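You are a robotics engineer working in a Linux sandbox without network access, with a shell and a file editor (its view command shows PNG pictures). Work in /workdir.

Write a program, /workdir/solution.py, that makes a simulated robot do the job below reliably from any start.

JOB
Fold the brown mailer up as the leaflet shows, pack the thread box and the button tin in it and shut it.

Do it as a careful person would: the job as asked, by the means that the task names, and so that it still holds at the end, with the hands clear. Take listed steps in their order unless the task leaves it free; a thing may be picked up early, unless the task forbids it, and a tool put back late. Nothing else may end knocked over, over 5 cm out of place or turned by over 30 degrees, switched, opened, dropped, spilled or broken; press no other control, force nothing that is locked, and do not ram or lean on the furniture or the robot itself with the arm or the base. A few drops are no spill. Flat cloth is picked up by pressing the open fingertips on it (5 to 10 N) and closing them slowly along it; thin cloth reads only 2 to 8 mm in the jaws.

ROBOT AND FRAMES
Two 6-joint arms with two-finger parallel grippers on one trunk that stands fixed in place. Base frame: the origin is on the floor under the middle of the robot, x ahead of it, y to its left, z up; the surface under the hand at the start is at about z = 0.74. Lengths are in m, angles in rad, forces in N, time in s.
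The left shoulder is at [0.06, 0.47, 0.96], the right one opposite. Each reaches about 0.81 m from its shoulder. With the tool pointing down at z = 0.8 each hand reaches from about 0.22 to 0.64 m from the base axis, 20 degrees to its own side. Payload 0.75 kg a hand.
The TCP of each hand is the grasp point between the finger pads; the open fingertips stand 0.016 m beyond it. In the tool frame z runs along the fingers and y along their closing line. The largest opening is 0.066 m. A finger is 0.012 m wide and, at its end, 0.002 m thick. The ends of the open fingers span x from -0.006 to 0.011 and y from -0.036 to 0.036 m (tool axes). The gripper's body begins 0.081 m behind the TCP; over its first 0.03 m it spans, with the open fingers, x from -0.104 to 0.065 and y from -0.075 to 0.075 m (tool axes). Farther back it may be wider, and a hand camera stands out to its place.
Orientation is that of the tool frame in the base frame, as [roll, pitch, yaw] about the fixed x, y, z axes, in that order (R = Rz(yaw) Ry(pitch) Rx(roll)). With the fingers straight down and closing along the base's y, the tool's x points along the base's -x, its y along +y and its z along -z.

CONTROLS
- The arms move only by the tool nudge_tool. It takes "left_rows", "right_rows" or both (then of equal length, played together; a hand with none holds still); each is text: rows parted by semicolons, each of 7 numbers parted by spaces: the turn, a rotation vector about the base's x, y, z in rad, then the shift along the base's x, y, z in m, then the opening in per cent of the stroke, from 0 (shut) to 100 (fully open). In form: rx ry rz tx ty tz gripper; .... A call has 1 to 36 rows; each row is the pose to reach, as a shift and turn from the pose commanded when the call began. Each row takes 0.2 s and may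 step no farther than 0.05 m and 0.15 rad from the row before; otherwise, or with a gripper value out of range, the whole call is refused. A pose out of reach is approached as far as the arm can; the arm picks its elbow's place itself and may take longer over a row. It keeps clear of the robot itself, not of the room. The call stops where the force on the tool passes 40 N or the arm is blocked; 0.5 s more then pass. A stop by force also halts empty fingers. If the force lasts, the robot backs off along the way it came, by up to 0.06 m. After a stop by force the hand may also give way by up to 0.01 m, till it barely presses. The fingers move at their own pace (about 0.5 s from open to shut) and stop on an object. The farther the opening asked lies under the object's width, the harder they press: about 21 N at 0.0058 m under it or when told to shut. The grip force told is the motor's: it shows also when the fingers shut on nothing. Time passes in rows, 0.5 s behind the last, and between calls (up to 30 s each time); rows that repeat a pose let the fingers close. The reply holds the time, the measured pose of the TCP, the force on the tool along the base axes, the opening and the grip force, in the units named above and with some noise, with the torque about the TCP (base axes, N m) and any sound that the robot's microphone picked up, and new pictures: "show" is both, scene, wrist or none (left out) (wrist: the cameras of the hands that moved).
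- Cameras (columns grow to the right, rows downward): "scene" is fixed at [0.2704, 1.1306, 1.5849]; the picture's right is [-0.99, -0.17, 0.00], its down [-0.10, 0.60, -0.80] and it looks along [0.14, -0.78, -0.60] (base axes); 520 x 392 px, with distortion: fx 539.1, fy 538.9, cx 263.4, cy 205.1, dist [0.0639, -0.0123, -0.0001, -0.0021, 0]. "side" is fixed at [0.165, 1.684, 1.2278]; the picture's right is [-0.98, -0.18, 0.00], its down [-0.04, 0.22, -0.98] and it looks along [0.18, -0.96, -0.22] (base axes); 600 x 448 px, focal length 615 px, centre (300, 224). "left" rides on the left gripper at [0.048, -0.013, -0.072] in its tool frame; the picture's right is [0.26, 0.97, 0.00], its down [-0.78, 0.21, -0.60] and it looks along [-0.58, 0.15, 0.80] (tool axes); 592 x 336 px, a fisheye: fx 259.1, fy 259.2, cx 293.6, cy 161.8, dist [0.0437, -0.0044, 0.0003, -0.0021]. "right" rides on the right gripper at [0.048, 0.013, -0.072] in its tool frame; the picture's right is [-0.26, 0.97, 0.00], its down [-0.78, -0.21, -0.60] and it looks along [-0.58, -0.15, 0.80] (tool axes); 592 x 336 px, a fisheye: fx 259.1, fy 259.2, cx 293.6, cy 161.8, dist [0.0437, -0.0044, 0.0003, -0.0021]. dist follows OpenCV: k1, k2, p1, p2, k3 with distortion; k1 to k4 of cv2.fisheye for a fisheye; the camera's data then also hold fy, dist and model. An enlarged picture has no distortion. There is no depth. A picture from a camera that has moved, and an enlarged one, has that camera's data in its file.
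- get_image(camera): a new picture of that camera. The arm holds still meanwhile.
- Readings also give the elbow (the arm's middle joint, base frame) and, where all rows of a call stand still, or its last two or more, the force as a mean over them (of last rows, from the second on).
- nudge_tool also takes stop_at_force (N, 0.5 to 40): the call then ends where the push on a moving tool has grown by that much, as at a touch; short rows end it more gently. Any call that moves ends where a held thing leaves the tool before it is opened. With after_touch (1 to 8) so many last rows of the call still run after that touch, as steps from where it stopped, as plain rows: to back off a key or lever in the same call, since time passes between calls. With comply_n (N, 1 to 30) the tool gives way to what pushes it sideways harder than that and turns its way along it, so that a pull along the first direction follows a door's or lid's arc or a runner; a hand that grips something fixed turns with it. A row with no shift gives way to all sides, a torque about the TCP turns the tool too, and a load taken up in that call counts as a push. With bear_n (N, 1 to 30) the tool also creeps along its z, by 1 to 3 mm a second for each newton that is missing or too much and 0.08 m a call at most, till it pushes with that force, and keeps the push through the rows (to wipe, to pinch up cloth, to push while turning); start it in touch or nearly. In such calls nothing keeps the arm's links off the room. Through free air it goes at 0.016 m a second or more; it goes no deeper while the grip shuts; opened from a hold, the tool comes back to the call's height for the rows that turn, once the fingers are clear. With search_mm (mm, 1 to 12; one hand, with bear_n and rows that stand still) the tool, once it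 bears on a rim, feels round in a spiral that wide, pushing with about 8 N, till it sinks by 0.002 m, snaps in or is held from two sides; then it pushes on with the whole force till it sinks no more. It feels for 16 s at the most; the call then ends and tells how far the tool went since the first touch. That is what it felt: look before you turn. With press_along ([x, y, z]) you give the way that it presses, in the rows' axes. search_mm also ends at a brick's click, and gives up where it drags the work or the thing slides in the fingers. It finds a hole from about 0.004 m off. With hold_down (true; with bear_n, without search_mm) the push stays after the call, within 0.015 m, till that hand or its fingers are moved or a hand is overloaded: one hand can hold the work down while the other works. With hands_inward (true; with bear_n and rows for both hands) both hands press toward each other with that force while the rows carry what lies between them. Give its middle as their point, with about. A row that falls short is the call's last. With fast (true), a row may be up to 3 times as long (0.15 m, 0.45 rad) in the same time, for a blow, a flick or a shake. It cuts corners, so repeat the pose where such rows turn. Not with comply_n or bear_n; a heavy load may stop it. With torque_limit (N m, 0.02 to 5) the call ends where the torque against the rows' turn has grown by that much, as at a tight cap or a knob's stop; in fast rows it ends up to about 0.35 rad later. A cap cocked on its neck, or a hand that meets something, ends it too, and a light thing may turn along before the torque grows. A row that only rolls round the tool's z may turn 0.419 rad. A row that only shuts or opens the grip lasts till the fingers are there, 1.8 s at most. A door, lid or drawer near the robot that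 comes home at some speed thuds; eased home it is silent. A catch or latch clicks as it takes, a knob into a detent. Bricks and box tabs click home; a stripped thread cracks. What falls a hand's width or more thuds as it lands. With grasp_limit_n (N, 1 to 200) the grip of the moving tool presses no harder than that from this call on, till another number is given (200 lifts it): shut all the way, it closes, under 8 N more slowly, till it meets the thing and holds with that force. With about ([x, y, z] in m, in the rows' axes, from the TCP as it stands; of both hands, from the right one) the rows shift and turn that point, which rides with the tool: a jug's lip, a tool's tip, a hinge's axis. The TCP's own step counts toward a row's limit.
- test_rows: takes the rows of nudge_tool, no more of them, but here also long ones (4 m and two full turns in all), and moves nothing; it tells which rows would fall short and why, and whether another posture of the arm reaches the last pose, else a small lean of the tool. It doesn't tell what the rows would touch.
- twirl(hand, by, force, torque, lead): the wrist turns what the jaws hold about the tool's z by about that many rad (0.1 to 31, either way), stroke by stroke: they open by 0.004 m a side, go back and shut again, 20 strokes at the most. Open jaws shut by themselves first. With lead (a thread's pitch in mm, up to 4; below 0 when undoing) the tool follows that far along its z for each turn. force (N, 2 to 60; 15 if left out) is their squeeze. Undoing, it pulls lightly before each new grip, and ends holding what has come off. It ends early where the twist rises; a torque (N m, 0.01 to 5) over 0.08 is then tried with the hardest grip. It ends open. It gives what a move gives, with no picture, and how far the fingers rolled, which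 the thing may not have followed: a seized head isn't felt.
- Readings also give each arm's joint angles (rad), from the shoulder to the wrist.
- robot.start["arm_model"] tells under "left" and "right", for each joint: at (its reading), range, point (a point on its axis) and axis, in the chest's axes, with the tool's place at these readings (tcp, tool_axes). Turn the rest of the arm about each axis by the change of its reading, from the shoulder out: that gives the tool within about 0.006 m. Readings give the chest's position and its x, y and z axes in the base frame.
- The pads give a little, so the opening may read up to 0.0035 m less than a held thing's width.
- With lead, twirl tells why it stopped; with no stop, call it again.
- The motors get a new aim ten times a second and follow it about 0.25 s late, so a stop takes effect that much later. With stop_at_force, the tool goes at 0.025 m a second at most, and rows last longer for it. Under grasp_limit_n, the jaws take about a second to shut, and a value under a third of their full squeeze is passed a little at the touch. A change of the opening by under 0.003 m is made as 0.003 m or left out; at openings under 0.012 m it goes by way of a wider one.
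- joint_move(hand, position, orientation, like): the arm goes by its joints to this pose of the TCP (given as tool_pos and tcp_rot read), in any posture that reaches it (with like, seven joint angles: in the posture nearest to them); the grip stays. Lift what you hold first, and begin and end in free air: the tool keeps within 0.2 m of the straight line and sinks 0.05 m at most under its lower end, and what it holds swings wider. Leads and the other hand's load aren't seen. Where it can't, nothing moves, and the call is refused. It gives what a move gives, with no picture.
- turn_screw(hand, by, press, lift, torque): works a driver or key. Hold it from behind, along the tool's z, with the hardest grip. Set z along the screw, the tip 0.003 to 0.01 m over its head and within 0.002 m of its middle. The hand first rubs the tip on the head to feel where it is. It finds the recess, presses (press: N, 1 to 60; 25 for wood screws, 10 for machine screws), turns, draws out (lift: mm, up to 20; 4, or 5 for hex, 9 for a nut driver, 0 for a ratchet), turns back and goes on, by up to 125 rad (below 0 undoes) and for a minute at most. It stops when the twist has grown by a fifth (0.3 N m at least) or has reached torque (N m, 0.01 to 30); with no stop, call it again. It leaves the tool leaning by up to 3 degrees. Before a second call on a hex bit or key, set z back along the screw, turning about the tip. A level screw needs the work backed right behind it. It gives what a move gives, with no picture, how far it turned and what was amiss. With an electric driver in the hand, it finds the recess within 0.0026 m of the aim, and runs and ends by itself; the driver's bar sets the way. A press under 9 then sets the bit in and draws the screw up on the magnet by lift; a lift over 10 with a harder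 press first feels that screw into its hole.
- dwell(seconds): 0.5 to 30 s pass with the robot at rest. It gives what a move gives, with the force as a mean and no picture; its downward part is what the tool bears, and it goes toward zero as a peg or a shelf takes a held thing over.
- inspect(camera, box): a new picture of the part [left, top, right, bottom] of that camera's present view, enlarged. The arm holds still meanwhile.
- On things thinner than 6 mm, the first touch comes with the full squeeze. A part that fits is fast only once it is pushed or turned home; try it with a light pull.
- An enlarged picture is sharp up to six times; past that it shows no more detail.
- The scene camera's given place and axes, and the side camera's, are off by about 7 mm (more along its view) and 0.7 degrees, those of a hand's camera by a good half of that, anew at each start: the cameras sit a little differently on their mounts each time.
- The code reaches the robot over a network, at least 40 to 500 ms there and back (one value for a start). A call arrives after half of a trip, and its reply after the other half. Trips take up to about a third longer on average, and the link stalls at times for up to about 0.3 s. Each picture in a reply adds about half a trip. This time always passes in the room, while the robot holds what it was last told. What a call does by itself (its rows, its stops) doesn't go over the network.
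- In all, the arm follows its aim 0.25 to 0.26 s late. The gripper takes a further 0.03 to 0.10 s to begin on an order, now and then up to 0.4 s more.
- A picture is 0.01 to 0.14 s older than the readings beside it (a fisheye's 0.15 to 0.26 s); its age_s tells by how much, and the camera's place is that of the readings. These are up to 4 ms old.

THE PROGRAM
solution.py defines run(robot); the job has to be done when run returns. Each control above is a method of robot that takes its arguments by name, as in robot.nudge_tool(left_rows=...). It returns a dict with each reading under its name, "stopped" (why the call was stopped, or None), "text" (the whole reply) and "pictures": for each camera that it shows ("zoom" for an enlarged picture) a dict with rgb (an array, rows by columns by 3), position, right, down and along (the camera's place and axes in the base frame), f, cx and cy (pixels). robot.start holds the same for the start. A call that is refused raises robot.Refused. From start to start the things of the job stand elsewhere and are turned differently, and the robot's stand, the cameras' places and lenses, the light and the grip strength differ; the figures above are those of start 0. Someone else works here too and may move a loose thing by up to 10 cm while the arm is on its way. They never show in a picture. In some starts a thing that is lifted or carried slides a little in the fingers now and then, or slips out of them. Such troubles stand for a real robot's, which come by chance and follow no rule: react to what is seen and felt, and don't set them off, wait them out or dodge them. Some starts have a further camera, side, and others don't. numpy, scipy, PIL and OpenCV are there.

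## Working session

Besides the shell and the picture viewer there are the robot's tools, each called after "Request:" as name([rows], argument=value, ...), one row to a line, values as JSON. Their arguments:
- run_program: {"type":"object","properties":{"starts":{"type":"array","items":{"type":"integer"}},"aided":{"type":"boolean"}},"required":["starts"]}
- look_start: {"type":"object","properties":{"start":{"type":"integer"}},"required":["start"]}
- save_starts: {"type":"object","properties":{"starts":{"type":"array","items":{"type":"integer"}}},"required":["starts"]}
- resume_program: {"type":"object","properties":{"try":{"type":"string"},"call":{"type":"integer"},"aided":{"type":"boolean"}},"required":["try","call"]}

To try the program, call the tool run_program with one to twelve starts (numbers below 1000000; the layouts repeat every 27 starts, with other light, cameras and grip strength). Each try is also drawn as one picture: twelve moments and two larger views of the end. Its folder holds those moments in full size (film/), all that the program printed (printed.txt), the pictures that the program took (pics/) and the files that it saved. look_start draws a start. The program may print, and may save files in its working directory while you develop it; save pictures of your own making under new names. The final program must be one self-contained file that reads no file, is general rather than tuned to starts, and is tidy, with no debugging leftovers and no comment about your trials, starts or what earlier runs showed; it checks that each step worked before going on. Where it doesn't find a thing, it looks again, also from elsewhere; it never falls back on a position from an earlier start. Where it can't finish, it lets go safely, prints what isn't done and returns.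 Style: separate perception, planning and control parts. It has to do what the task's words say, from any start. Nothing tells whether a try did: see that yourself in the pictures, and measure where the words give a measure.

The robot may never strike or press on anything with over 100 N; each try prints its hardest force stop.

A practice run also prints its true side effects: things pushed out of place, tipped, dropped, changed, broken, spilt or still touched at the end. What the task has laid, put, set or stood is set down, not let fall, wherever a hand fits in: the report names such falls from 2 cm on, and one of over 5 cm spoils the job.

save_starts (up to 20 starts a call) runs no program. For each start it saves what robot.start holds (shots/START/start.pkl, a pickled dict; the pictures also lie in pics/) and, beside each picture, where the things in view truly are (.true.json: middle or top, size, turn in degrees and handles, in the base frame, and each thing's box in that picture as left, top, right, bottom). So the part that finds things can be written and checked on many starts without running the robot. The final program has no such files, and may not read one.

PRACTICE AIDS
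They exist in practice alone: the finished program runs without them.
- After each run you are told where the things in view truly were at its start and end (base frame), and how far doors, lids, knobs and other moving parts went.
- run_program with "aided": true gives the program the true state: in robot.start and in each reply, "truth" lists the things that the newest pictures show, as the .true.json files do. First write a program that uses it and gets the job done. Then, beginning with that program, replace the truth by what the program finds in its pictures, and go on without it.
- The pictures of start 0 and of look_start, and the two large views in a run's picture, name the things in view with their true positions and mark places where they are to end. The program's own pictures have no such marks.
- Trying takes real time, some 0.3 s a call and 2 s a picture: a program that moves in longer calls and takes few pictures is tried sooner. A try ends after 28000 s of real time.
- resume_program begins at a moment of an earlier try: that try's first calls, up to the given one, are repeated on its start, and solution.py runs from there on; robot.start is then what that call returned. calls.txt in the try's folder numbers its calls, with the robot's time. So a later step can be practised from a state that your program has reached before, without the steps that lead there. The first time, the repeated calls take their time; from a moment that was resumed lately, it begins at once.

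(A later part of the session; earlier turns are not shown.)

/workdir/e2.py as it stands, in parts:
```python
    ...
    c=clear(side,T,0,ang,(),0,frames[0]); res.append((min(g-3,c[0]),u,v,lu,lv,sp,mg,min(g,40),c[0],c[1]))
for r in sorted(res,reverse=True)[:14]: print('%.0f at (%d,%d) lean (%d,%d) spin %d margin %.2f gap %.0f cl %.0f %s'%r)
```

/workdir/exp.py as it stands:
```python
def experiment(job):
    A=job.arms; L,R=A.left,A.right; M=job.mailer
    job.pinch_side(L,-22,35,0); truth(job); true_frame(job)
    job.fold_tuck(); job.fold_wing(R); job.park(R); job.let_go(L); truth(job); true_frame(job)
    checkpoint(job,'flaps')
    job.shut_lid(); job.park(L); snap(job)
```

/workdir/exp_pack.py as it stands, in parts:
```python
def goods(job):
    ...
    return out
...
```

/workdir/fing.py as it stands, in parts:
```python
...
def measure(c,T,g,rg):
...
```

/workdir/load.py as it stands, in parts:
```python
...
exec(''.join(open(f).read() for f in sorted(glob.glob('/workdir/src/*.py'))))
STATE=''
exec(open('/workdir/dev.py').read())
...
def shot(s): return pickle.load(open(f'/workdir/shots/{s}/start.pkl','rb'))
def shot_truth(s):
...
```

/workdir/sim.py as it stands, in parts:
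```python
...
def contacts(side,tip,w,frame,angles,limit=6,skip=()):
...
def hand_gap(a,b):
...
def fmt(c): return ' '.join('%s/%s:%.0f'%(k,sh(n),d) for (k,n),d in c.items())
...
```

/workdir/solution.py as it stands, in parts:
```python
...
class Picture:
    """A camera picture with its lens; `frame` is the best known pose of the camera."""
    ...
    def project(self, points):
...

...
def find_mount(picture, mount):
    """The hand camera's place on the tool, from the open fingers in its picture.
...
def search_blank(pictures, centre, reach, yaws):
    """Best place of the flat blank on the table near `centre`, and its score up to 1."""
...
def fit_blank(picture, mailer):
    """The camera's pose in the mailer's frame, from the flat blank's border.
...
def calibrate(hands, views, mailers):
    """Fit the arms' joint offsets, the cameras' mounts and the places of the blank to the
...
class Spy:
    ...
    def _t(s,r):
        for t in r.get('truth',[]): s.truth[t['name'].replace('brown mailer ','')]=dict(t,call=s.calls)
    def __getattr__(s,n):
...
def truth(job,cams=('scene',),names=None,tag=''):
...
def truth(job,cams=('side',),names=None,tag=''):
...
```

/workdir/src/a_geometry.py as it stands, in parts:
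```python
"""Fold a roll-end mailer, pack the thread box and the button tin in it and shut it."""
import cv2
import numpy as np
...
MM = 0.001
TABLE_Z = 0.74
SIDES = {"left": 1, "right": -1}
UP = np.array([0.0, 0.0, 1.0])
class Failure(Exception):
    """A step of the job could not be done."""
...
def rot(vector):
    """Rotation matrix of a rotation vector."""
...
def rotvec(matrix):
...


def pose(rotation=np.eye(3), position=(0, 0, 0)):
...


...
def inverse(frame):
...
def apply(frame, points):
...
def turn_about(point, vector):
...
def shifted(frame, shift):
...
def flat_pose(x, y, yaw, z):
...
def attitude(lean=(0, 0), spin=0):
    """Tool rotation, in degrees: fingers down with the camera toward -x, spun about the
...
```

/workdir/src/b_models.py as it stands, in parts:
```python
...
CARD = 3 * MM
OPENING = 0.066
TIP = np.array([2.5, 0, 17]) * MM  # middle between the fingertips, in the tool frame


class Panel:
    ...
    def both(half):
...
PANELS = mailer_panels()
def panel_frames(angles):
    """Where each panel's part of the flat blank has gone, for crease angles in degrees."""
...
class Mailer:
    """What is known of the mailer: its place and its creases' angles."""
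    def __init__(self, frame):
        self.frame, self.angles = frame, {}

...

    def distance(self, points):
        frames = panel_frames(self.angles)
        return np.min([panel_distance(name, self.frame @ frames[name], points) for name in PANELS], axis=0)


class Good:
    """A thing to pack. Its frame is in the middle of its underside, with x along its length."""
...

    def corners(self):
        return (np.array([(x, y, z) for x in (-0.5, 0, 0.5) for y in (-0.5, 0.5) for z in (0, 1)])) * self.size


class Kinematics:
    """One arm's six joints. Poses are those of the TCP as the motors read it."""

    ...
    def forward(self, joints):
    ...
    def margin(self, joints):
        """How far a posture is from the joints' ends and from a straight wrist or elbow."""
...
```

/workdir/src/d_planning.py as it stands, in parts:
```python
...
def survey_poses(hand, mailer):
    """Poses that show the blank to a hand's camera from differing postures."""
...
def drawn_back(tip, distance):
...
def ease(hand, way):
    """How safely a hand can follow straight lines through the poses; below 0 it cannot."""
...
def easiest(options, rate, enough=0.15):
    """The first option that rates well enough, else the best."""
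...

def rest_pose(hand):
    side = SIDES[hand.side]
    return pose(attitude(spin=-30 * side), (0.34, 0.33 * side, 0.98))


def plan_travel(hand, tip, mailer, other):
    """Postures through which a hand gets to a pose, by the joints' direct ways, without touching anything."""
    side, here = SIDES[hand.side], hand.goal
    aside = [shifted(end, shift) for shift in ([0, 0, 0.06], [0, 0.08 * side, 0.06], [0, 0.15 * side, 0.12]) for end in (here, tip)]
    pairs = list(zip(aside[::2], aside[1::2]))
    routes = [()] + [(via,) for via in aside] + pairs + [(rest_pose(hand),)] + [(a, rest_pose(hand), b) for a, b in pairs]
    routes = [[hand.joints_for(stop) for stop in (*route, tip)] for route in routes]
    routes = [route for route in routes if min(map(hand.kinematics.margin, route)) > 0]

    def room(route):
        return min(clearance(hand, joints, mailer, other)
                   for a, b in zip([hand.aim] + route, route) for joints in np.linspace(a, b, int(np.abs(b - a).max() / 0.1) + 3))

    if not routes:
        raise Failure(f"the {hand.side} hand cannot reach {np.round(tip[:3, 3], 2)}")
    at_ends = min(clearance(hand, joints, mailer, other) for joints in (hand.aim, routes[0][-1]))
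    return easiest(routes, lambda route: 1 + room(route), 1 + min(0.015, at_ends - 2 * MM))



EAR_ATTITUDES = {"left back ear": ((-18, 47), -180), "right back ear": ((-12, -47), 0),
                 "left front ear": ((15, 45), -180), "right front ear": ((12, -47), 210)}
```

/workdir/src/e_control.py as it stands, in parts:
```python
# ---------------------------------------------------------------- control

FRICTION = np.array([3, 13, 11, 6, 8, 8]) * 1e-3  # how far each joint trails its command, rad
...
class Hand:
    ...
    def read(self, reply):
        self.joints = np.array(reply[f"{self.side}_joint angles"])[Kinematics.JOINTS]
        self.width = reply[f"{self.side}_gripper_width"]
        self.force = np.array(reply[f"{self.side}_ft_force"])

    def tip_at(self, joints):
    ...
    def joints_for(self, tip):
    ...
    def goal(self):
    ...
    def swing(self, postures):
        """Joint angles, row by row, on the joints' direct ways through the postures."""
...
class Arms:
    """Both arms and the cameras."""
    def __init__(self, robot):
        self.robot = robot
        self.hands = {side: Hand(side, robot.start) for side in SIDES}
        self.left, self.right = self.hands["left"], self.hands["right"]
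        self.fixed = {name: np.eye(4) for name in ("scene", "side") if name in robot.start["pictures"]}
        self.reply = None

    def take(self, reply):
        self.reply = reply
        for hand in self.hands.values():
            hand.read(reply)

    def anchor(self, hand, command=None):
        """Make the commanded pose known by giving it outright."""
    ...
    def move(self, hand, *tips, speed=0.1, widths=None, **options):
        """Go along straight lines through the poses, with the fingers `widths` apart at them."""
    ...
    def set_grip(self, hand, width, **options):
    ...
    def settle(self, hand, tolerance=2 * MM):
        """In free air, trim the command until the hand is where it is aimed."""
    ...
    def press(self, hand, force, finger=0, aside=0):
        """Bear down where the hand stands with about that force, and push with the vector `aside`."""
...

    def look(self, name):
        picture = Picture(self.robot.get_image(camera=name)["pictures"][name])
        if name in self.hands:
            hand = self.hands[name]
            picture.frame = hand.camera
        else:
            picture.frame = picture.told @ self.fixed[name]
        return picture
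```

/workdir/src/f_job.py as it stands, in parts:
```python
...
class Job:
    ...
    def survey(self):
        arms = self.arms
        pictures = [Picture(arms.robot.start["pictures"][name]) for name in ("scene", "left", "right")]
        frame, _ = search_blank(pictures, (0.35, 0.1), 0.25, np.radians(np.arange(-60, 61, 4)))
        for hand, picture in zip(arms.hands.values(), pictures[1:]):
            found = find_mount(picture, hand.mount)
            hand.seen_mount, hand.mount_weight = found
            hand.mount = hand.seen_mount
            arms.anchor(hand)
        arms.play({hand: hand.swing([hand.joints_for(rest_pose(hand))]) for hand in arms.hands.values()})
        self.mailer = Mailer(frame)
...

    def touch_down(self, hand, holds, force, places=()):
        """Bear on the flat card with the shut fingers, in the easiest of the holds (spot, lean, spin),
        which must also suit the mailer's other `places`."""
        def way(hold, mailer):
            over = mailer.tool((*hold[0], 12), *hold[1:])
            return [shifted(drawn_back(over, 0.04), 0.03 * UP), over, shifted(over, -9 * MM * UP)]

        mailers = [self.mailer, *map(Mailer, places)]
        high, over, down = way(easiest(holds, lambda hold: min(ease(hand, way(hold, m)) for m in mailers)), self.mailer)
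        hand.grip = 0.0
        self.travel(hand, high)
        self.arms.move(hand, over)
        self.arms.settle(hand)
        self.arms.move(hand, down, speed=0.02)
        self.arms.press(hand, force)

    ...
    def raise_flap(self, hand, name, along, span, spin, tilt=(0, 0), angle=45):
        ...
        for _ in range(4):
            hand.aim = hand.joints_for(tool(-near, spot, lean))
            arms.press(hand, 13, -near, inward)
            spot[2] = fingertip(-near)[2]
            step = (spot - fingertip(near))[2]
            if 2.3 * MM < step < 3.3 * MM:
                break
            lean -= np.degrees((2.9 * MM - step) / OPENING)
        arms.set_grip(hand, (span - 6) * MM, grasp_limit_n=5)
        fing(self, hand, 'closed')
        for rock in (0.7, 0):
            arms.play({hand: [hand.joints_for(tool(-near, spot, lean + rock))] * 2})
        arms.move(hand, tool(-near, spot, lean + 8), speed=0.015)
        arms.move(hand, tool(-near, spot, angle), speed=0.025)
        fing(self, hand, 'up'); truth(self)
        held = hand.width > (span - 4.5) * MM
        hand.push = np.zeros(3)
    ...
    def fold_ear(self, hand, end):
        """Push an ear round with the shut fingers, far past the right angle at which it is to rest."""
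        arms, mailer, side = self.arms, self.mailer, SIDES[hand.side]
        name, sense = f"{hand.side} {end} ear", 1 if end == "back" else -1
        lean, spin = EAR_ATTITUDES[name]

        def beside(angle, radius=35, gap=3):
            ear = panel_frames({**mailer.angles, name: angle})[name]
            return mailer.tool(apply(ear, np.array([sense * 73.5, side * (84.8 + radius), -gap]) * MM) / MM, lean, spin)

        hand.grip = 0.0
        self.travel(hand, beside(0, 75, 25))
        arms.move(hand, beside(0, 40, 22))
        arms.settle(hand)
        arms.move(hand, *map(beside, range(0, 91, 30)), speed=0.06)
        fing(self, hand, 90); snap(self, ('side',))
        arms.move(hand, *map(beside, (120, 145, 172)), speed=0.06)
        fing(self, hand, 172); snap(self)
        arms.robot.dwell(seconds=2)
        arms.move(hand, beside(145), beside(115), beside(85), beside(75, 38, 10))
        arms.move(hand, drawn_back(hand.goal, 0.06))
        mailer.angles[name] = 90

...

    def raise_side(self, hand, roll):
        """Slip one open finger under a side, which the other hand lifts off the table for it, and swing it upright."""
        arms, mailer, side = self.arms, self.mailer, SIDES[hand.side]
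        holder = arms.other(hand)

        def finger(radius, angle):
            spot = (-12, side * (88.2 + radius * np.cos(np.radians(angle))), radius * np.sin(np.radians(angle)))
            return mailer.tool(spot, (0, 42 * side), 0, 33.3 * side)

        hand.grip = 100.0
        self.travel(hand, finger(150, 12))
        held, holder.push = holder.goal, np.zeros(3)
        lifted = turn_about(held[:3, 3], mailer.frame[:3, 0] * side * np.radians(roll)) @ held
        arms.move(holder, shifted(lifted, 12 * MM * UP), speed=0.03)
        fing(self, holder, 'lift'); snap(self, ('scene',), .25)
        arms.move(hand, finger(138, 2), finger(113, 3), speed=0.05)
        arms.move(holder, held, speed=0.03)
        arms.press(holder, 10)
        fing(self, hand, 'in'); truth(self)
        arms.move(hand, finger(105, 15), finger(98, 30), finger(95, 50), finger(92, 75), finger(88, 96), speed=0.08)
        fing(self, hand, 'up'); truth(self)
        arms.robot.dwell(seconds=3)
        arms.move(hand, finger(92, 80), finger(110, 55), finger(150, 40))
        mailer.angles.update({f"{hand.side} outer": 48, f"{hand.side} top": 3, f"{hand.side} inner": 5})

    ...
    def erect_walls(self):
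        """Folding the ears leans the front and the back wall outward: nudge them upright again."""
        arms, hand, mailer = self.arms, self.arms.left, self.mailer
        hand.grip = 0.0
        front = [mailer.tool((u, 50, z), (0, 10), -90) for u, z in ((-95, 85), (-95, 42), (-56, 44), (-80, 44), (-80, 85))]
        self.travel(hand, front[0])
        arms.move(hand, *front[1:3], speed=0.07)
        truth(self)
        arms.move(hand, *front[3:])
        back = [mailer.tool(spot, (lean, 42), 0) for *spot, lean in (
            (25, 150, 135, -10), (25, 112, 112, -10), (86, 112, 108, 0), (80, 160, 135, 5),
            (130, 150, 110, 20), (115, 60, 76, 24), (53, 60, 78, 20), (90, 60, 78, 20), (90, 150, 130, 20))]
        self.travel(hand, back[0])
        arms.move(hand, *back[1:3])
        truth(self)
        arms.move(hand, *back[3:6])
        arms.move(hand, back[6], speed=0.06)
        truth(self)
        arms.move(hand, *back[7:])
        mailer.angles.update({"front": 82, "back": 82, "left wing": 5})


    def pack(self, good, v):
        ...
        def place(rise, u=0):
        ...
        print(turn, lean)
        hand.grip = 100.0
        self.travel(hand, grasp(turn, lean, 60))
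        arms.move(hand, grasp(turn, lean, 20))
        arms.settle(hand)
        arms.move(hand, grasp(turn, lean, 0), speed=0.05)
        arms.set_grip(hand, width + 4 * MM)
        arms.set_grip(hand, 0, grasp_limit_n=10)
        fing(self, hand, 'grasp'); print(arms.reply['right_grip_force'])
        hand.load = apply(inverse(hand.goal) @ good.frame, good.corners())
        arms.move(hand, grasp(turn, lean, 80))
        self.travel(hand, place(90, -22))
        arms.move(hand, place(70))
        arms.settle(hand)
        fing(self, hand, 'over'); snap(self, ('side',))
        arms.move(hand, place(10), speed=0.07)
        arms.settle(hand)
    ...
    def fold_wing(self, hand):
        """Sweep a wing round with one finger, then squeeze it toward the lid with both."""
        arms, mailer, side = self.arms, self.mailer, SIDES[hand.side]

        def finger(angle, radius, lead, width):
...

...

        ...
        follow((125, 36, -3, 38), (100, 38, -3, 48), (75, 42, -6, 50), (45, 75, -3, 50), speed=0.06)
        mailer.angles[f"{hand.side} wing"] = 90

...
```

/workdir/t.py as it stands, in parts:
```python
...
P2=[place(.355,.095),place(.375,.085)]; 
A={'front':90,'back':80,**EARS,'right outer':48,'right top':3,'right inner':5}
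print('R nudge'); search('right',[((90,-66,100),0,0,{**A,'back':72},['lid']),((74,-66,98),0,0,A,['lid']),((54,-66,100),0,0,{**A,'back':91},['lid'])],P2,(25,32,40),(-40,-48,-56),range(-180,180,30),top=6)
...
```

```bash
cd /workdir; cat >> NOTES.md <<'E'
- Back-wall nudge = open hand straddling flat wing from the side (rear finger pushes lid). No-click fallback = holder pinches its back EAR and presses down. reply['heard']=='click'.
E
rm src/f_job.py
cat > src/f_skills.py <<'E'
# ---------------------------------------------------------------- control: the moves on the mailer
# Points are in mm and attitudes in degrees, in the mailer's frame.

class Skills:
    def __init__(self, arms, mailer):
        self.arms, self.mailer = arms, mailer

    def travel(self, hand, tip, width=None):
        if width is not None:
            hand.grip = 100 * width * MM / OPENING
        self.arms.travel(hand, tip, self.mailer)

    def follow(self, hand, stops, **options):
        """Go through pairs of a pose and an opening in mm."""
        self.arms.move(hand, *(tip for tip, _ in stops), widths=[width * MM for _, width in stops], **options)

    # Holding the mailer

    def touch_down(self, hand, hold, width, force):
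        """Bear on the flat card with both fingertips; `hold` is a spot, a lean and a spin."""
        high, over, down = way_down(self.mailer, hold)
        self.travel(hand, high, width)
        self.arms.move(hand, over)
        self.arms.settle(hand)
        self.arms.move(hand, down, speed=0.02)
        self.arms.press(hand, force)

    def pinch(self, hand, tip, force):
        """Come down over a wall and take it by its faces."""
        self.travel(hand, drawn_back(tip, 0.045), 32)
        self.arms.settle(hand)
        self.arms.move(hand, tip, speed=0.06)
        self.arms.set_grip(hand, 0, grasp_limit_n=force)

    def hold_flat(self, hand):
        self.touch_down(hand, ((-10, -120), (0, -42), 88), 0, 13)

    def hold_front(self, hand):
        """Take the front wall, set it upright and bear down on it."""
        mailer, side = self.mailer, SIDES[hand.side]

        def grasp(angle):
            wall = mailer.moved_with("front", {"front": 90}, {"front": angle})
            return wall.tool((-51.5, 28 * side, 42), (0, 38 if side > 0 else -45), -90 * side)

        self.pinch(hand, grasp(mailer.angles["front"]), 15)
        self.arms.move(hand, grasp(90), speed=0.03)
        self.arms.press(hand, 10)
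        mailer.angles["front"] = 90

    def hold_side(self, hand):
        """Take a finished side wall and bear down on it; the left hand stays clear of the folded wing."""
        u, lean, spin = (-22, 35, 0) if hand.side == "left" else (0, 17, 180)
        self.pinch(hand, self.mailer.tool((u, 84 * SIDES[hand.side], 44), (-lean, 0), spin), FULL_GRIP)
        self.arms.press(hand, 12)

    def let_go(self, hand):
        """Stop bearing down, open the fingers if they hold anything, and draw back."""
        arms = self.arms
        hand.push = np.zeros(3)
        if hand.goal[2, 3] < TABLE_Z + 10 * MM:
            arms.move(hand, shifted(hand.goal, 15 * MM * UP), speed=0.04)
        else:
            arms.play({hand: [hand.aim]})
            arms.set_grip(hand, max(hand.width, 0.026))
        arms.move(hand, drawn_back(hand.goal, 0.055))

    def drag(self, hand, target):
        """Slide the flat blank along the table under both fingertips."""
        arms, mailer = self.arms, self.mailer
        self.touch_down(hand, drag_hold(hand, mailer, target), 30, 11)
        end = target @ inverse(mailer.frame) @ hand.goal
        way = (end - hand.goal)[:3, 3]
        hand.push += 4.5 * way / max(np.linalg.norm(way), 0.02)
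        arms.move(hand, end, speed=0.05)
        mailer.frame = target
        self.let_go(hand)

    def slide(self, hand, target):
        """Slide the mailer to a place by the wall that the hand pinches."""
        arms, mailer = self.arms, self.mailer
        hand.push = np.zeros(3)
        arms.move(hand, target @ inverse(mailer.frame) @ hand.goal, speed=0.05)
        arms.settle(hand)
        arms.press(hand, 10)
        mailer.frame = target

    def slip_under(self, hand, way):
        """The other hand lifts the mailer by its front wall while this one slips a finger under the card."""
        arms, holder = self.arms, self.arms.other(hand)
        self.travel(hand, way[0], 66)
        held, holder.push = holder.goal, np.zeros(3)
        roll = self.mailer.frame[:3, 0] * SIDES[hand.side] * np.radians(3.5)
        arms.move(holder, shifted(turn_about(held[:3, 3], roll) @ held, 18 * MM * UP), speed=0.03)
        arms.move(hand, *way[1:], speed=0.05)
        arms.move(holder, held, speed=0.03)
        arms.press(holder, 10)

    # Front and back wall

    def prise_front(self, hand):
        """Raise the flat front wall by its notch: one finger closes on the edge there, the other
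        bears on the floor behind the crease, and the hand turns about that one."""
        arms, mailer = self.arms, self.mailer
        near, far = -1, 1

        def tool(finger, spot, turn):
            return mailer.tool(spot, (turn, 0), -90, finger * hand.width / 2 / MM)

        def height(finger):
            return apply(inverse(mailer.frame) @ hand.tip, [0, finger * hand.width / 2, 0])[2] / MM

        self.travel(hand, mailer.tool((-75.5, 0, 50), (-4, 0), -90), 66)
        arms.move(hand, tool(near, (-108.5, 0, 6.5), -4), speed=0.06)
        arms.settle(hand)
        arms.move(hand, tool(near, (-108.5, 0, -3.5), -4), speed=0.02)
        lean, pivot = -2.4, np.array([-42.5, 0, height(near) + 3])
        for _ in range(4):
            hand.aim = hand.joints_for(tool(far, pivot, lean))
            arms.press(hand, 13, far, 2.5 * mailer.frame[:3, 0])
            pivot[2] = height(far)
            step = pivot[2] - height(near)
            if 2.3 < step < 3.3:
                break
            lean -= np.degrees((2.9 - step) * MM / OPENING)
        arms.set_grip(hand, 44 * MM, grasp_limit_n=5)
        for rock in (0.7, 0):
            arms.play({hand: [hand.joints_for(tool(far, pivot, lean + rock))] * 2})
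        arms.move(hand, tool(far, pivot, lean + 8), speed=0.015)
        arms.move(hand, tool(far, pivot, 40), speed=0.025)
        hand.push = np.zeros(3)
        arms.move(hand, tool(far, pivot + (-4, 0, 15), 40), speed=0.06)
        hand.grip = 100.0
        arms.move(hand, tool(far, pivot + (-12, 0, 55), 0))

    def fold_front(self, hand):
        """Sweep the front wall over, far past the right angle at which it is to rest, and hold it till the crease sets."""
        def fingers(*way):
            return [self.mailer.tool((u, -35, z), (0, 12), -90, -33.3) for u, z in way]

        self.travel(hand, *fingers((-118, 60)), 66)
        self.arms.move(hand, *fingers((-118, 20)))
        self.arms.settle(hand)
        self.arms.move(hand, *fingers((-118, 6), (-108, 8), (-98, 22), (-85, 34), (-72, 42), (-55, 47), (-36, 45),
                                      (-23, 36), (-13, 23)), speed=0.04)
        self.arms.wait(8)
        self.arms.move(hand, *fingers((-30, 42), (-55, 50), (-70, 55)), speed=0.05)
        self.arms.move(hand, *fingers((-70, 100)))

    def slip_under_lid(self, hand):
        self.slip_under(hand, [self.mailer.tool((150, v, z), (0, 55), 0, 33.3)
                               for v, z in ((155, 45), (142, 3), (112, 1), (84, 0))])

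    def lift_back(self, hand):
        """With a finger under the lid, raise it and the back wall half way."""
        def finger(angle, v, lean, spin):
            return self.mailer.tool(behind_back_wall(angle, 93, v, 2.5), lean, spin, 33.3)

        way = [finger(*stop) for stop in ((5, 70, (0, 55), 0), (15, 58, (0, 55), -5), (30, 55, (0, 55), -20),
                                          (50, 55, (0, 55), -40), (70, 55, (0, 55), -60), (85, 58, (8, 52), -78))]
        self.arms.move(hand, *way, speed=0.05)
        self.arms.wait(4)
        self.arms.move(hand, way[4], way[3], finger(28, 55, (0, 55), -25), finger(28, 150, (0, 55), -25))

    def fold_back(self, hand):
        """Push the raised back wall over by the lid, and hold it till the crease sets."""
        def fingers(*way):
            return [self.mailer.tool(behind_back_wall(angle, radius, v, 4), lean, spin) for angle, radius, v, lean, spin in way]

        self.travel(hand, *fingers((25, 95, 150, (20, 55), -60)), 0)
        self.arms.move(hand, *fingers((25, 95, 50, (20, 55), -60), (55, 95, 50, (20, 55), -60), (75, 95, 50, (25, 50), -70),
                                      (92, 93, 50, (28, 40), -80), (105, 90, 50, (25, 25), -90), (122, 87, 50, (15, 18), -90),
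                                      (135, 84, 50, (8, 15), -90), (152, 82, 50, (0, 10), -90)), speed=0.09)
        self.arms.wait(9)
        self.arms.move(hand, *fingers((135, 84, 50, (8, 15), -90), (105, 85, 50, (25, 25), -90), (80, 85, 50, (35, 35), -90),
                                      (65, 85, 50, (35, 40), -90), (65, 85, 150, (25, 35), -90)))

    def nudge_back(self, hand):
        """Straddle a flat wing and push the back wall upright by the lid; let it come back gently."""
        mailer, side = self.mailer, SIDES[hand.side]
        behind = 68 + 110 * np.tan(np.radians(90 - mailer.angles["back"]))

        def finger(u, v):
            return mailer.tool((u, v * side, 100), (0, 60 * side), -90 * side, 33 * side)

        self.travel(hand, finger(behind, 150), 66)
        self.arms.move(hand, finger(behind, 66))
        self.arms.move(hand, finger(45, 66), speed=0.04)
        self.arms.move(hand, finger(75, 66), speed=0.02)
        self.arms.move(hand, finger(90, 70), finger(90, 150))

    # Ears and sides

    def fold_ear(self, hand, end):
        """Push an ear round with the shut fingers, far past the right angle at which it is to rest."""
        arms, mailer, side = self.arms, self.mailer, SIDES[hand.side]
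        name, sense = f"{hand.side} {end} ear", 1 if end == "back" else -1
        lean, spin = EAR_ATTITUDES[name]

        def beside(angle, radius=35, gap=3):
            ear = panel_frames({**mailer.angles, name: angle})[name]
            return mailer.tool(apply(ear, np.array([sense * 73.5, side * (84.8 + radius), -gap]) * MM) / MM, lean, spin)

        self.travel(hand, beside(0, 75, 25), 0)
        arms.move(hand, beside(0, 40, 22))
        arms.settle(hand)
        arms.move(hand, *map(beside, (0, 30, 60, 90, 120, 140, 158)), speed=0.06)
        arms.wait(3)
        arms.move(hand, beside(140), beside(115), beside(85), beside(75, 38, 10), speed=0.08)
        mailer.angles[name] = 90
        arms.move(hand, drawn_back(hand.goal, 0.06))

    def raise_side(self, hand):
        """Slip one open finger under a side and swing it upright."""
        side = SIDES[hand.side]

        def fingers(*way):
            return [self.mailer.tool((-12, side * (88.2 + radius * np.cos(np.radians(angle))), radius * np.sin(np.radians(angle))),
                                     (0, 42 * side), 0, 33.3 * side) for radius, angle in way]

        self.slip_under(hand, fingers((150, 16), (138, 6), (126, 5), (113, 4)))
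        self.arms.move(hand, *fingers((105, 15), (98, 30), (95, 50), (92, 75), (88, 96)), speed=0.08)
        self.arms.wait(3)
        self.arms.move(hand, *fingers((92, 80), (110, 55), (150, 40)))

    def roll_side(self, hand):
        """Push a raised side over its ears, straddle it and squeeze its two walls together."""
        side = SIDES[hand.side]

        def finger(v, z, width, spin=0, lean=0):
            return self.mailer.tool((-12, side * v, z), (-8, lean * side), (spin - 180) * side, side * width / 2), width

        self.travel(hand, *finger(200, 72, 66, 20))
        self.follow(hand, [finger(130, 85, 66, 12), finger(90, 92, 66, 5), finger(66, 97, 66), finger(54, 94, 66)], speed=0.07)
        self.follow(hand, [finger(44, 78, 64), finger(42, 61, 56), finger(45, 45, 47), finger(54, 31, 38)], speed=0.04)
        self.follow(hand, [finger(60, 20, 31), finger(65, 11, 25, 0, -4)], speed=0.03)
        hand.grip = 0.0
        self.arms.move(hand, finger(80, 11.5, 9.5, 0, 3)[0], speed=0.012, grasp_limit_n=FULL_GRIP)
        self.mailer.angles.update({f"{hand.side} {panel}": 90 for panel in ("outer", "top", "inner")})

    def stroke_side(self, hand):
        """Stroke a rolled side downward under a light grip, which draws its tab into the slot."""
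        arms, side = self.arms, SIDES[hand.side]
        high, low = (self.mailer.tool((-10, side * 85, z), (-8, 0), -180 * side) for z in (32, 21))
        hand.push = np.zeros(3)
        arms.set_grip(hand, 0.014)
        arms.move(hand, high, speed=0.05)
        arms.set_grip(hand, 0, grasp_limit_n=14)
        hand.push = -16 * UP
        arms.move(hand, low, speed=0.01)

    def press_back_ear(self, hand):
        """Take a back ear and bear down on it, which draws the back wall upright."""
        mailer, side = self.mailer, SIDES[hand.side]

        def grasp(angle):
            return mailer.moved_with("back", {"back": 90}, {"back": angle}).tool((20, 84.8 * side, 28), (-32, 0), -180 * side)

        self.pinch(hand, grasp(mailer.angles["back"]), FULL_GRIP)
        hand.push = -12 * UP
        self.arms.move(hand, grasp(93), speed=0.01)

    # Goods

    def hover(self, hand, good):
        """Bring the open hand over a good; returns the pose in which to grasp it."""
        grasp = choose_grasp(hand, good)
        self.travel(hand, shifted(grasp, 0.07 * UP), 66)
        return grasp

    def pick_up(self, hand, good, grasp):
        """Returns whether the good is in the fingers."""
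        arms = self.arms
        arms.move(hand, shifted(grasp, 0.02 * UP))
        arms.settle(hand)
        arms.move(hand, grasp, speed=0.05)
        arms.set_grip(hand, good.size[1] + 4 * MM)
        arms.set_grip(hand, 0, grasp_limit_n=10)
        if not good.fills(hand.width):
            arms.set_grip(hand, OPENING)
        else:
            hand.load = apply(inverse(grasp) @ good.frame, good.corners())
        arms.move(hand, shifted(grasp, 0.08 * UP))
        return good.fills(hand.width)

    def put_in(self, hand, good):
        """Set the held good down on the mailer's floor, right of its middle."""
        arms = self.arms

        def over(rise, u=0):
            return self.mailer.tool((u, -22, 8.5 + rise), (-17, -3), 180)

        self.travel(hand, over(90, -22))
        arms.move(hand, over(70))
        arms.settle(hand)
        arms.move(hand, over(10), speed=0.07)
        arms.settle(hand)
        arms.move(hand, over(-2), speed=0.02)
        arms.set_grip(hand, good.size[1] + 6 * MM)
        hand.load = np.zeros((0, 3))
        arms.move(hand, over(65))

    def push_left(self, hand):
        """Make room for the second good: the opening fingers slide the first one to the left."""
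        def spot(v, z, roll):
            return self.mailer.tool((0, v, z), (-17, -roll), 180)

        self.travel(hand, spot(-52, 72, 0), 0)
        self.arms.move(hand, spot(-52, 9, 0))
        self.follow(hand, [(spot(-17, 9, 4), 66)], speed=0.025, grasp_limit_n=FULL_GRIP)
        self.follow(hand, [(spot(-22, 15, 4), 55), (spot(-22, 85, 6), 55)])

    # Lid

    def fold_wing(self, hand):
        """Sweep a wing round with one finger, then squeeze it toward the lid with both.
        The finger leads the wing by as much as arm, lid and box give way."""
        side = SIDES[hand.side]

        def fingers(*way):
            stops = []
            for angle, radius, lead, width in way:
                sine, cosine = np.sin(np.radians(angle)), np.cos(np.radians(angle))
                spot = (51.5 - radius * sine - lead * cosine, side * (76.8 + radius * cosine - lead * sine), 114)
                stops.append((self.mailer.tool(spot, (0, 60 * side), -90 * side, -side * width / 2), width))
            return stops

        self.travel(hand, *fingers((0, 85, -20, 50))[0])
        self.follow(hand, fingers((0, 43, -16, 50)))
        self.arms.settle(hand)
        self.follow(hand, fingers((0, 43, 0, 50), (25, 43, 9, 50), (50, 43, 12, 54), (75, 42, 12, 54), (100, 40, 10, 46)),
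                    speed=0.04, grasp_limit_n=FULL_GRIP)
        self.follow(hand, fingers((125, 37, 5, 33), (150, 35, 0, 21)), speed=0.025)
        self.arms.wait(8)
        self.follow(hand, fingers((125, 36, -3, 38), (100, 38, -3, 48), (75, 42, -6, 50), (45, 75, -3, 50)), speed=0.06)

    def fold_tuck(self, hand):
        """Pinch the tuck flap from the side and turn it about its crease."""
        arms, mailer = self.arms, self.mailer

        def grasp(angle):
            tuck = mailer.moved_with("tuck", {"back": 90}, {**mailer.angles, "tuck": angle})
            return tuck.tool((51.5, -55, 189), (0, -88), -90)

        now = mailer.angles["tuck"]
        self.pinch(hand, grasp(now), FULL_GRIP)
        if hand.width > 0.5 * MM:
            arms.move(hand, *map(grasp, np.linspace(now, 110, 6)[1:]), speed=0.06)
            arms.wait(4)
            arms.move(hand, grasp(85), grasp(65), speed=0.08)
        arms.set_grip(hand, 0.03)
        arms.move(hand, drawn_back(hand.goal, 0.065))

    def shut_lid(self, hand):
        """Take lid and tuck flap across their corner, lead the flap in behind the front wall and press the lid down."""
        arms, mailer = self.arms, self.mailer

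        def spots(lid, tuck, radius=30):
            frames = panel_frames({"back": 90, "lid": lid, "tuck": tuck})
            return [apply(frames[name], np.array([210.2 + r, 15, -1.5]) * MM) / MM for name, r in (("tuck", radius), ("lid", -radius))]

        def on_tuck(lid, tuck, width, rise=0):
            return mailer.tool(spots(lid, tuck, 32)[0] + rise * UP, (15, 10), -90, -width / 2), width

        def on_both(lid, tuck):
            front, rear = spots(lid, tuck)
            return mailer.tool((front + rear) / 2, (90 - lid - tuck / 2, 0), -90), np.linalg.norm(front - rear)

        def on_lid(lid, lean, width, rise=0):
            return mailer.tool(spots(lid, 90)[1] + rise * UP, (-lean, 0), -90, width / 2), width

        self.travel(hand, *on_tuck(0, 60, 66, 30))
        arms.settle(hand)
        self.follow(hand, [on_tuck(0, 65, 66), on_tuck(6, 90, 60), on_tuck(14, 104, 48), on_both(22, 114)], speed=0.035)
        self.follow(hand, [on_both(35, 120), on_both(50, 120), on_both(60, 120), on_both(68, 118)], speed=0.035)
        self.follow(hand, [on_lid(72, 28, 50), on_lid(80, 15, 66), on_lid(92, 5, 66)], speed=0.03)
        arms.press(hand, 6, 1)
        arms.wait(8)
        hand.push = np.zeros(3)
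        self.follow(hand, [on_lid(90, 5, 66, 60)], speed=0.04)

E
python3 - <<'E'
s=open('/workdir/src/b_models.py').read()
s=s.replace("self.frame, self.angles = frame, {}","self.frame, self.angles = frame, dict.fromkeys(PANELS, 0.0)")
s=s.replace('''    def distance(self, points):''','''    def moved_with(self, name, before, after):
        """A mailer whose frame has moved as a panel does between two sets of angles."""
        return Mailer(self.frame @ panel_frames(after)[name] @ inverse(panel_frames(before)[name]))

    def distance(self, points):''')
s=s.replace('''    def corners(self):
        return (np.array([(x, y, z) for x in (-0.5, 0, 0.5) for y in (-0.5, 0.5) for z in (0, 1)])) * self.size
''','''    def corners(self):
        return np.array([(x, y, z) for x in (-0.5, 0, 0.5) for y in (-0.5, 0.5) for z in (0, 1)]) * self.size

    def fills(self, width):
        return abs(width - self.size[1]) < 5 * MM
''')
s=s.replace("OPENING = 0.066\n","OPENING = 0.066\nFULL_GRIP = 200  # the grasp limit that is none\n")
open('/workdir/src/b_models.py','w').write(s)
s=open('/workdir/src/e_control.py').read()
s=s.replace("        self.reply = None\n","        self.reply, self.clicks = None, 0\n")
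s=s.replace("        self.reply = reply\n","        self.reply = reply\n        self.clicks += \"click\" in (reply.get(\"heard\") or \"\")\n")
s=s.replace('''    def look(self, name):''','''    def wait(self, seconds):
        self.take(self.robot.dwell(seconds=seconds))

    def look(self, name):''')
s=s.replace("# ---------------------------------------------------------------- control\n","# ---------------------------------------------------------------- control: the arms\n")
open('/workdir/src/e_control.py','w').write(s)
s=open('/workdir/src/d_planning.py').read()
s=s.replace('''def rest_pose(hand):
    side = SIDES[hand.side]
    return pose(attitude(spin=-30 * side), (0.34, 0.33 * side, 0.98))
''','''def rest_pose(hand):
    side = SIDES[hand.side]
    return pose(attitude(spin=-30 * side), (0.34, 0.33 * side, 0.98))


def watch_pose(hand, mailer):
    """A pose beside the mailer from which the hand's camera sees all of it."""
    side, (x, y) = SIDES[hand.side], mailer.frame[:2, 3]
    return pose(attitude((0, 15 * side), -50 * side), (np.clip(x - 0.05, 0.28, 0.34), y + 0.2 * side, TABLE_Z + 0.225))


def way_down(mailer, hold):
    """Poses that bring the fingertips down on the flat card at a spot, with a lean and a spin."""
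    over = mailer.tool((*hold[0], 12), *hold[1:])
    return [shifted(drawn_back(over, 0.04), 0.03 * UP), over, shifted(over, -9 * MM * UP)]


def drag_hold(hand, mailer, target):
    holds = [((25, v), (0, lean), -90) for lean in (0, 15, 30) for v in (0, 35)]
    return easiest(holds, lambda hold: min(ease(hand, way_down(m, hold)) for m in (mailer, Mailer(target))))


def choose_grasp(hand, good):
    """A grasp across a good, leaning if it can as the hand must lean in the mailer."""
    grasps = [good.frame @ pose(rot(UP * np.radians(turn)) @ attitude((-lean, 0), 180), 7 * MM * UP)
              for lean in (17, 9, 0) for turn in range(0, 360, 30 if good.round else 180)]
    return easiest(grasps, lambda grasp: ease(hand, [shifted(grasp, 0.08 * UP), grasp]), 0.25)


def work_places(blank):
    """Where the mailer is to lie for prising up its front wall, for the work on its flat sides and for
    the rest: clear of the platform, the table's edge and the tray, and within both hands' reach."""
    x, z = blank[0, 3], blank[2, 3]
    near = max(0.355, x - 0.03)
    return [flat_pose(max(0.355, x + 0.035), 0.215, 0, z), flat_pose(near, 0.215, 0, z), flat_pose(near, 0.095 - (near - 0.355) / 2, 0, z)]


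def lies_at(mailer, place, distance, degrees):
    offset = inverse(place) @ mailer.frame
    return np.linalg.norm(offset[:2, 3]) < distance and abs(rotvec(offset[:3, :3])[2]) < np.radians(degrees)


def behind_back_wall(angle, radius, v, gap):
    """A point in mm behind the back wall or the lid, when these stand at that angle."""
    sine, cosine = np.sin(np.radians(angle)), np.cos(np.radians(angle))
    return 51.5 + radius * cosine + gap * sine, v, radius * sine - gap * cosine
''')
s=s.replace('''


EAR_ATTITUDES''','''

EAR_ATTITUDES''').rstrip()+'\n\n\n'
open('/workdir/src/d_planning.py','w').write(s)
E
cat > src/g_job.py <<'E'

# ---------------------------------------------------------------- the job

class Job:
    def __init__(self, robot):
        self.arms = Arms(robot)
        self.mailer = Mailer(None)
        self.skills = Skills(self.arms, self.mailer)
        self.goods = [Good("thread box", (80, 46, 18), False), Good("button tin", (53, 53, 17), True)]
        self.places, self.holder, self.hold_kind = None, None, None

    # Looking

    def survey(self):
        """Find the blank, and calibrate arms and cameras on it."""
        arms, mailer = self.arms, self.mailer
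        pictures = [Picture(arms.robot.start["pictures"][name]) for name in ("scene", "left", "right")]
        mailer.frame, _ = search_blank(pictures, (0.35, 0.1), 0.25, np.radians(np.arange(-60, 61, 4)))
        for hand, picture in zip(arms.hands.values(), pictures[1:]):
            hand.seen_mount, hand.mount_weight = find_mount(picture, hand.mount)
            hand.mount = hand.seen_mount
            arms.anchor(hand)
        arms.play({hand: hand.swing([hand.joints_for(rest_pose(hand))]) for hand in arms.hands.values()})
        views = []
        for hand in arms.hands.values():
            for tip in survey_poses(hand, mailer.frame):
                self.skills.travel(hand, tip)
                picture = arms.look(hand.side)
                yaw = rotvec(mailer.frame[:3, :3])[2]
                near, _ = search_blank([picture], mailer.frame[:2, 3], 0.05, yaw + np.radians(np.arange(-9, 10, 3)))
                fit = fit_blank(picture, near)
                if fit is not None:
                    views.append((hand.side, hand.joints.copy(), 0, *fit))
            self.skills.travel(hand, rest_pose(hand))
        (mailer.frame,), misses = calibrate(arms.hands, views, [mailer.frame])
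        print(len(views), mailer.frame[:3, 3] * 1000, np.degrees(rotvec(mailer.frame[:3, :3])), misses)
        self.places = work_places(mailer.frame)

    def observe(self, *changed, hands=None):
        """Bring the free hands to their watching poses and measure the mailer anew."""
        pictures = []
        for hand in hands or [hand for hand in self.arms.hands.values() if hand is not self.holder]:
            self.skills.travel(hand, watch_pose(hand, self.mailer), 66)
            pictures.append(self.arms.look(hand.side))
        self.measure(pictures, changed)

    # Holding

    def release(self):
        if self.holder is not None:
            hand, self.holder = self.holder, None
            self.skills.let_go(hand)

    def hold(self, hand, kind):
        """Have the mailer held by this hand in this way."""
        if (self.holder, self.hold_kind) == (hand, kind):
            return
        if self.holder is not None:
            self.release()
            self.observe("front")
        getattr(self.skills, f"hold_{kind}")(hand)
        self.holder, self.hold_kind = hand, kind
        self.observe()

    # Steps

    def drag_blank(self):
        self.skills.drag(self.arms.left, self.places[0])
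        self.observe()

    def prise_front(self):
        self.hold(self.arms.right, "flat")
        self.skills.prise_front(self.arms.left)
        self.observe("front")

    def fold_front(self):
        self.hold(self.arms.right, "flat")
        self.skills.fold_front(self.arms.left)
        self.observe("front")

    def slide_to(self, place):
        self.hold(self.arms.left, "front")
        self.skills.slide(self.arms.left, place)
        self.observe()

    def lift_back(self):
        left, right = self.arms.left, self.arms.right
        self.hold(right, "front")
        self.skills.slide(right, self.places[1])
        self.skills.slip_under_lid(left)
        self.release()
        self.skills.hold_flat(right)
        self.holder, self.hold_kind = right, "flat"
        self.skills.lift_back(left)
        self.observe("back", "front")

    def fold_back(self):
        self.hold(self.arms.right, "flat")
        self.skills.fold_back(self.arms.left)
        self.observe("back")

    def fold_ear(self, hand, end):
        self.hold(self.arms.other(hand), "flat" if hand.side == "left" else "front")
        self.skills.fold_ear(hand, end)
        self.observe(f"{hand.side} {end} ear", end)

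    def raise_side(self, hand):
        self.hold(self.arms.other(hand), "front")
        self.skills.raise_side(hand)
        self.observe(f"{hand.side} outer", "back")

    def roll_side(self, hand):
        arms, skills, other = self.arms, self.skills, self.arms.other(hand)
        self.hold(other, "front")
        if self.mailer.angles["back"] < 86:
            skills.nudge_back(hand)
            self.observe("back")
        clicks = arms.clicks
        skills.roll_side(hand)
        if arms.clicks == clicks:
            skills.stroke_side(hand)
        if arms.clicks == clicks:
            self.release()
            skills.press_back_ear(other)
            self.holder, self.hold_kind = other, "ear"
        if arms.clicks == clicks:
            skills.stroke_side(hand)
        skills.let_go(hand)
        self.observe(f"{hand.side} outer", "back")

    def pack(self, good):
        hand = self.arms.right
        if self.holder is not None:
            self.release()
            self.observe()
        self.find(good)
        grasp = self.skills.hover(hand, good)
        self.find(good)
        if self.skills.pick_up(hand, good, grasp):
            self.skills.put_in(hand, good)
        self.observe()
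        self.find(good)

    def make_room(self):
        self.skills.push_left(self.arms.right)
        self.observe()
        self.find(self.goods[0])

    def fold_wing(self, hand):
        self.hold(self.arms.other(hand), "side")
        self.skills.fold_wing(hand)
        self.observe(f"{hand.side} wing")

    def fold_tuck(self):
        self.hold(self.arms.left, "side")
        self.skills.fold_tuck(self.arms.right)
        self.observe("tuck")

    def shut_lid(self):
        self.release()
        self.observe()
        self.skills.shut_lid(self.arms.left)
        self.observe("lid", "tuck")

    def place_in_mailer(self, good):
        return np.full(3, np.inf) if good.frame is None else apply(inverse(self.mailer.frame), good.frame[:3, 3]) / MM

    def is_packed(self, good):
        return (np.abs(self.place_in_mailer(good)) < (35, 62, 8)).all()

    def steps(self):
        """The job in the leaflet's order: what each step is for, how it is done, and how to tell that it is."""
        left, right, (box, tin) = self.arms.left, self.arms.right, self.goods

        def folded(name, least):
            return lambda: self.mailer.angles[name] > least

        def placed(index, distance, degrees):
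            return lambda: lies_at(self.mailer, self.places[index], distance, degrees)

        return [
            ("bring the blank within reach", self.drag_blank, placed(0, 0.015, 6)),
            ("prise the front wall up", self.prise_front, folded("front", 10)),
            ("fold the front wall", self.fold_front, folded("front", 72)),
            ("bring the mailer nearer", partial(self.slide_to, self.places[1]), placed(1, 0.025, 8)),
            ("lift the back wall", self.lift_back, folded("back", 30)),
            ("fold the back wall", self.fold_back, folded("back", 70)),
            *((f"fold the {hand.side} {end} ear in", partial(self.fold_ear, hand, end), folded(f"{hand.side} {end} ear", 55))
              for hand in (left, right) for end in ("back", "front")),
            ("raise the right side", partial(self.raise_side, right), folded("right outer", 30)),
            ("bring the mailer to the middle", partial(self.slide_to, self.places[2]), placed(2, 0.01, 4)),
            ("roll the right side in", partial(self.roll_side, right), folded("right outer", 80)),
            ("raise the left side", partial(self.raise_side, left), folded("left outer", 30)),
            ("roll the left side in", partial(self.roll_side, left), folded("left outer", 80)),
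            ("pack the thread box", partial(self.pack, box), partial(self.is_packed, box)),
            ("make room for the button tin", self.make_room, lambda: self.place_in_mailer(box)[1] > 35),
            ("pack the button tin", partial(self.pack, tin), partial(self.is_packed, tin)),
            ("fold the left wing in", partial(self.fold_wing, left), folded("left wing", 78)),
            ("fold the tuck flap in", self.fold_tuck, folded("tuck", 45)),
            ("fold the right wing in", partial(self.fold_wing, right), folded("right wing", 78)),
            ("shut the lid", self.shut_lid, folded("lid", 85)),
        ]

    def carry_out(self, purpose, step, done):
        for _ in range(3):
            if done():
                return
            step()
        if not done():
            raise Failure(f"could not {purpose}")
E
cat > dev.py <<'E'

# ---- development harness
import pickle, zlib, base64, json, traceback
np.set_printoptions(precision=1, suppress=True, linewidth=200)
class Spy:
    def __init__(s, robot, calls=0): s._r=robot; s.start=robot.start; s.Refused=robot.Refused; s.calls=calls; s.log=[]; s.obs=[]; s.truth={}; s.arms=None; s.t=0; s._t(robot.start)
    def _t(s,r):
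        s.t=r.get('t',s.t)
        for t in r.get('truth',[]): s.truth[t['name'].replace('brown mailer ','')]=dict(t,call=s.calls)
    def __getattr__(s,n):
        f=getattr(s._r,n)
        def g(**kw):
            r=f(**kw); s.calls+=1; s._t(r)
            e=dict(call=s.calls,fn=n,kw={k:v for k,v in kw.items() if not k.endswith('rows')},moved=[k[:-5] for k in kw if k.endswith('rows')],r={k:v for k,v in r.items() if k!='pictures'},
                   where=[(x.name,x.lineno) for x in traceback.extract_stack()[-8:-1]])
            if s.arms:
                e['hands']={k:dict(aim=h.aim.copy(),cmd=h.command.copy(),heading=h.heading.copy(),trim=h.trim.copy(),offsets=h.offsets.copy(),mount=h.mount.copy(),joints=h.joints.copy(),grip=h.grip) for k,h in s.arms.hands.items()}
                e['frame']=s.job.mailer.frame
            s.log.append(e)
            if r.get('heard'): say('  [%d] heard %s'%(s.calls,r['heard']))
            if r.get('stopped'): say('  [%d] stop %s'%(s.calls,r['stopped'][:50]))
            return r
        return g
LOG=[]
def say(*a): LOG.append(' '.join(map(str,a)))
def checkpoint(job,name):
    A=job.arms; sp=A.robot; r=A.reply; A.robot=A.reply=None
    class P(pickle.Pickler):
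        def reducer_override(s,o):
            if isinstance(o,type) and o.__name__ in CLASSES: return str,('@'+o.__name__,)
            if type(o).__name__ in CLASSES and not isinstance(o,type): return dict,(),None,None,iter([('@',type(o).__name__)]+list(o.__dict__.items()))
            return NotImplemented
    with open(f'ck_{name}.pkl','wb') as f: P(f).dump((sp.calls,job))
    A.robot,A.reply=sp,r
CLASSES=('Job','Arms','Hand','Kinematics','Mailer','Good','Skills')
def loadobj(o,seen=None):
    seen={} if seen is None else seen
    if isinstance(o,(dict,list)) and id(o) in seen: return seen[id(o)]
    if isinstance(o,dict) and '@' in o:
        x=seen[id(o)]=object.__new__(globals()[o['@']]); x.__dict__.update({k:loadobj(v,seen) for k,v in o.items() if k!='@'}); return x
    if isinstance(o,dict): x=seen[id(o)]={}; x.update({k:loadobj(v,seen) for k,v in o.items()}); return x
    if isinstance(o,list): return [loadobj(v,seen) for v in o]
    return o
def begin(robot):
    if STATE:
        calls,o=pickle.loads(zlib.decompress(base64.b64decode(STATE))); job=loadobj(o); sp=Spy(robot,calls); job.arms.robot=sp
    else:
        sp=Spy(robot); job=Job(sp); job.cams={c:{k:v for k,v in d.items() if k!='rgb'} for c,d in robot.start['pictures'].items() if c in('scene','side')}; job.at=0
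    sp.arms=job.arms; sp.job=job; return job
def sh(k): return ''.join(w[0] for w in k.split()).upper() if ' ' in k else k
TN={n:n+' wall' for n in('front','back','left outer','right outer','left inner','right inner')}
TN.update({'left top':'left wall top','right top':'right wall top','left wing':'left lid wing','right wing':'right lid wing','tuck':'tuck flap'})
def fing(job,hand,tag=''):
    Mi=inverse(job.mailer.frame); w=hand.width/2+.0003
    f=lambda T:' '.join('(%.0f %.0f %.0f)'%tuple(p) for p in apply(Mi@T,[[0,w,0],[0,-w,0]] if w>.002 else [[0,0,0]])*1000)
    say(' ',hand.side[0],tag,f(hand.tip),'miss (%.0f %.0f %.0f)'%tuple(Mi[:3,:3]@(hand.tip-hand.goal)[:3,3]*1000),'w%.1f'%(hand.width*1000),'F(%.0f %.0f %.0f)'%tuple(Mi[:3,:3]@hand.force))
def zoom(job,c,half=.24,at=(0,0,.05)):
    p=Picture(dict(job.cams[c],rgb=np.zeros((4,4,3)))); P=apply(job.mailer.frame,at); px=p.project(P); r=p.focal[0]*half/np.linalg.norm(P-p.frame[:3,3])
    W,H=(520,392) if c=='scene' else (600,448)
    b=[int(max(0,px[0]-r)),int(max(0,px[1]-r*.75)),int(min(W,px[0]+r)),int(min(H,px[1]+r*.75))]
    return job.arms.robot.inspect(camera=c,box=b)['pictures']['zoom']
def fresh(job,c0): return {k:t for k,t in job.arms.robot.truth.items() if t['call']>c0}
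def angles_of(T): return {n:T[TN.get(n,n)]['now'] for n in PANELS if TN.get(n,n) in T}
def line(T,only=None):
    m=T.get('brown mailer')
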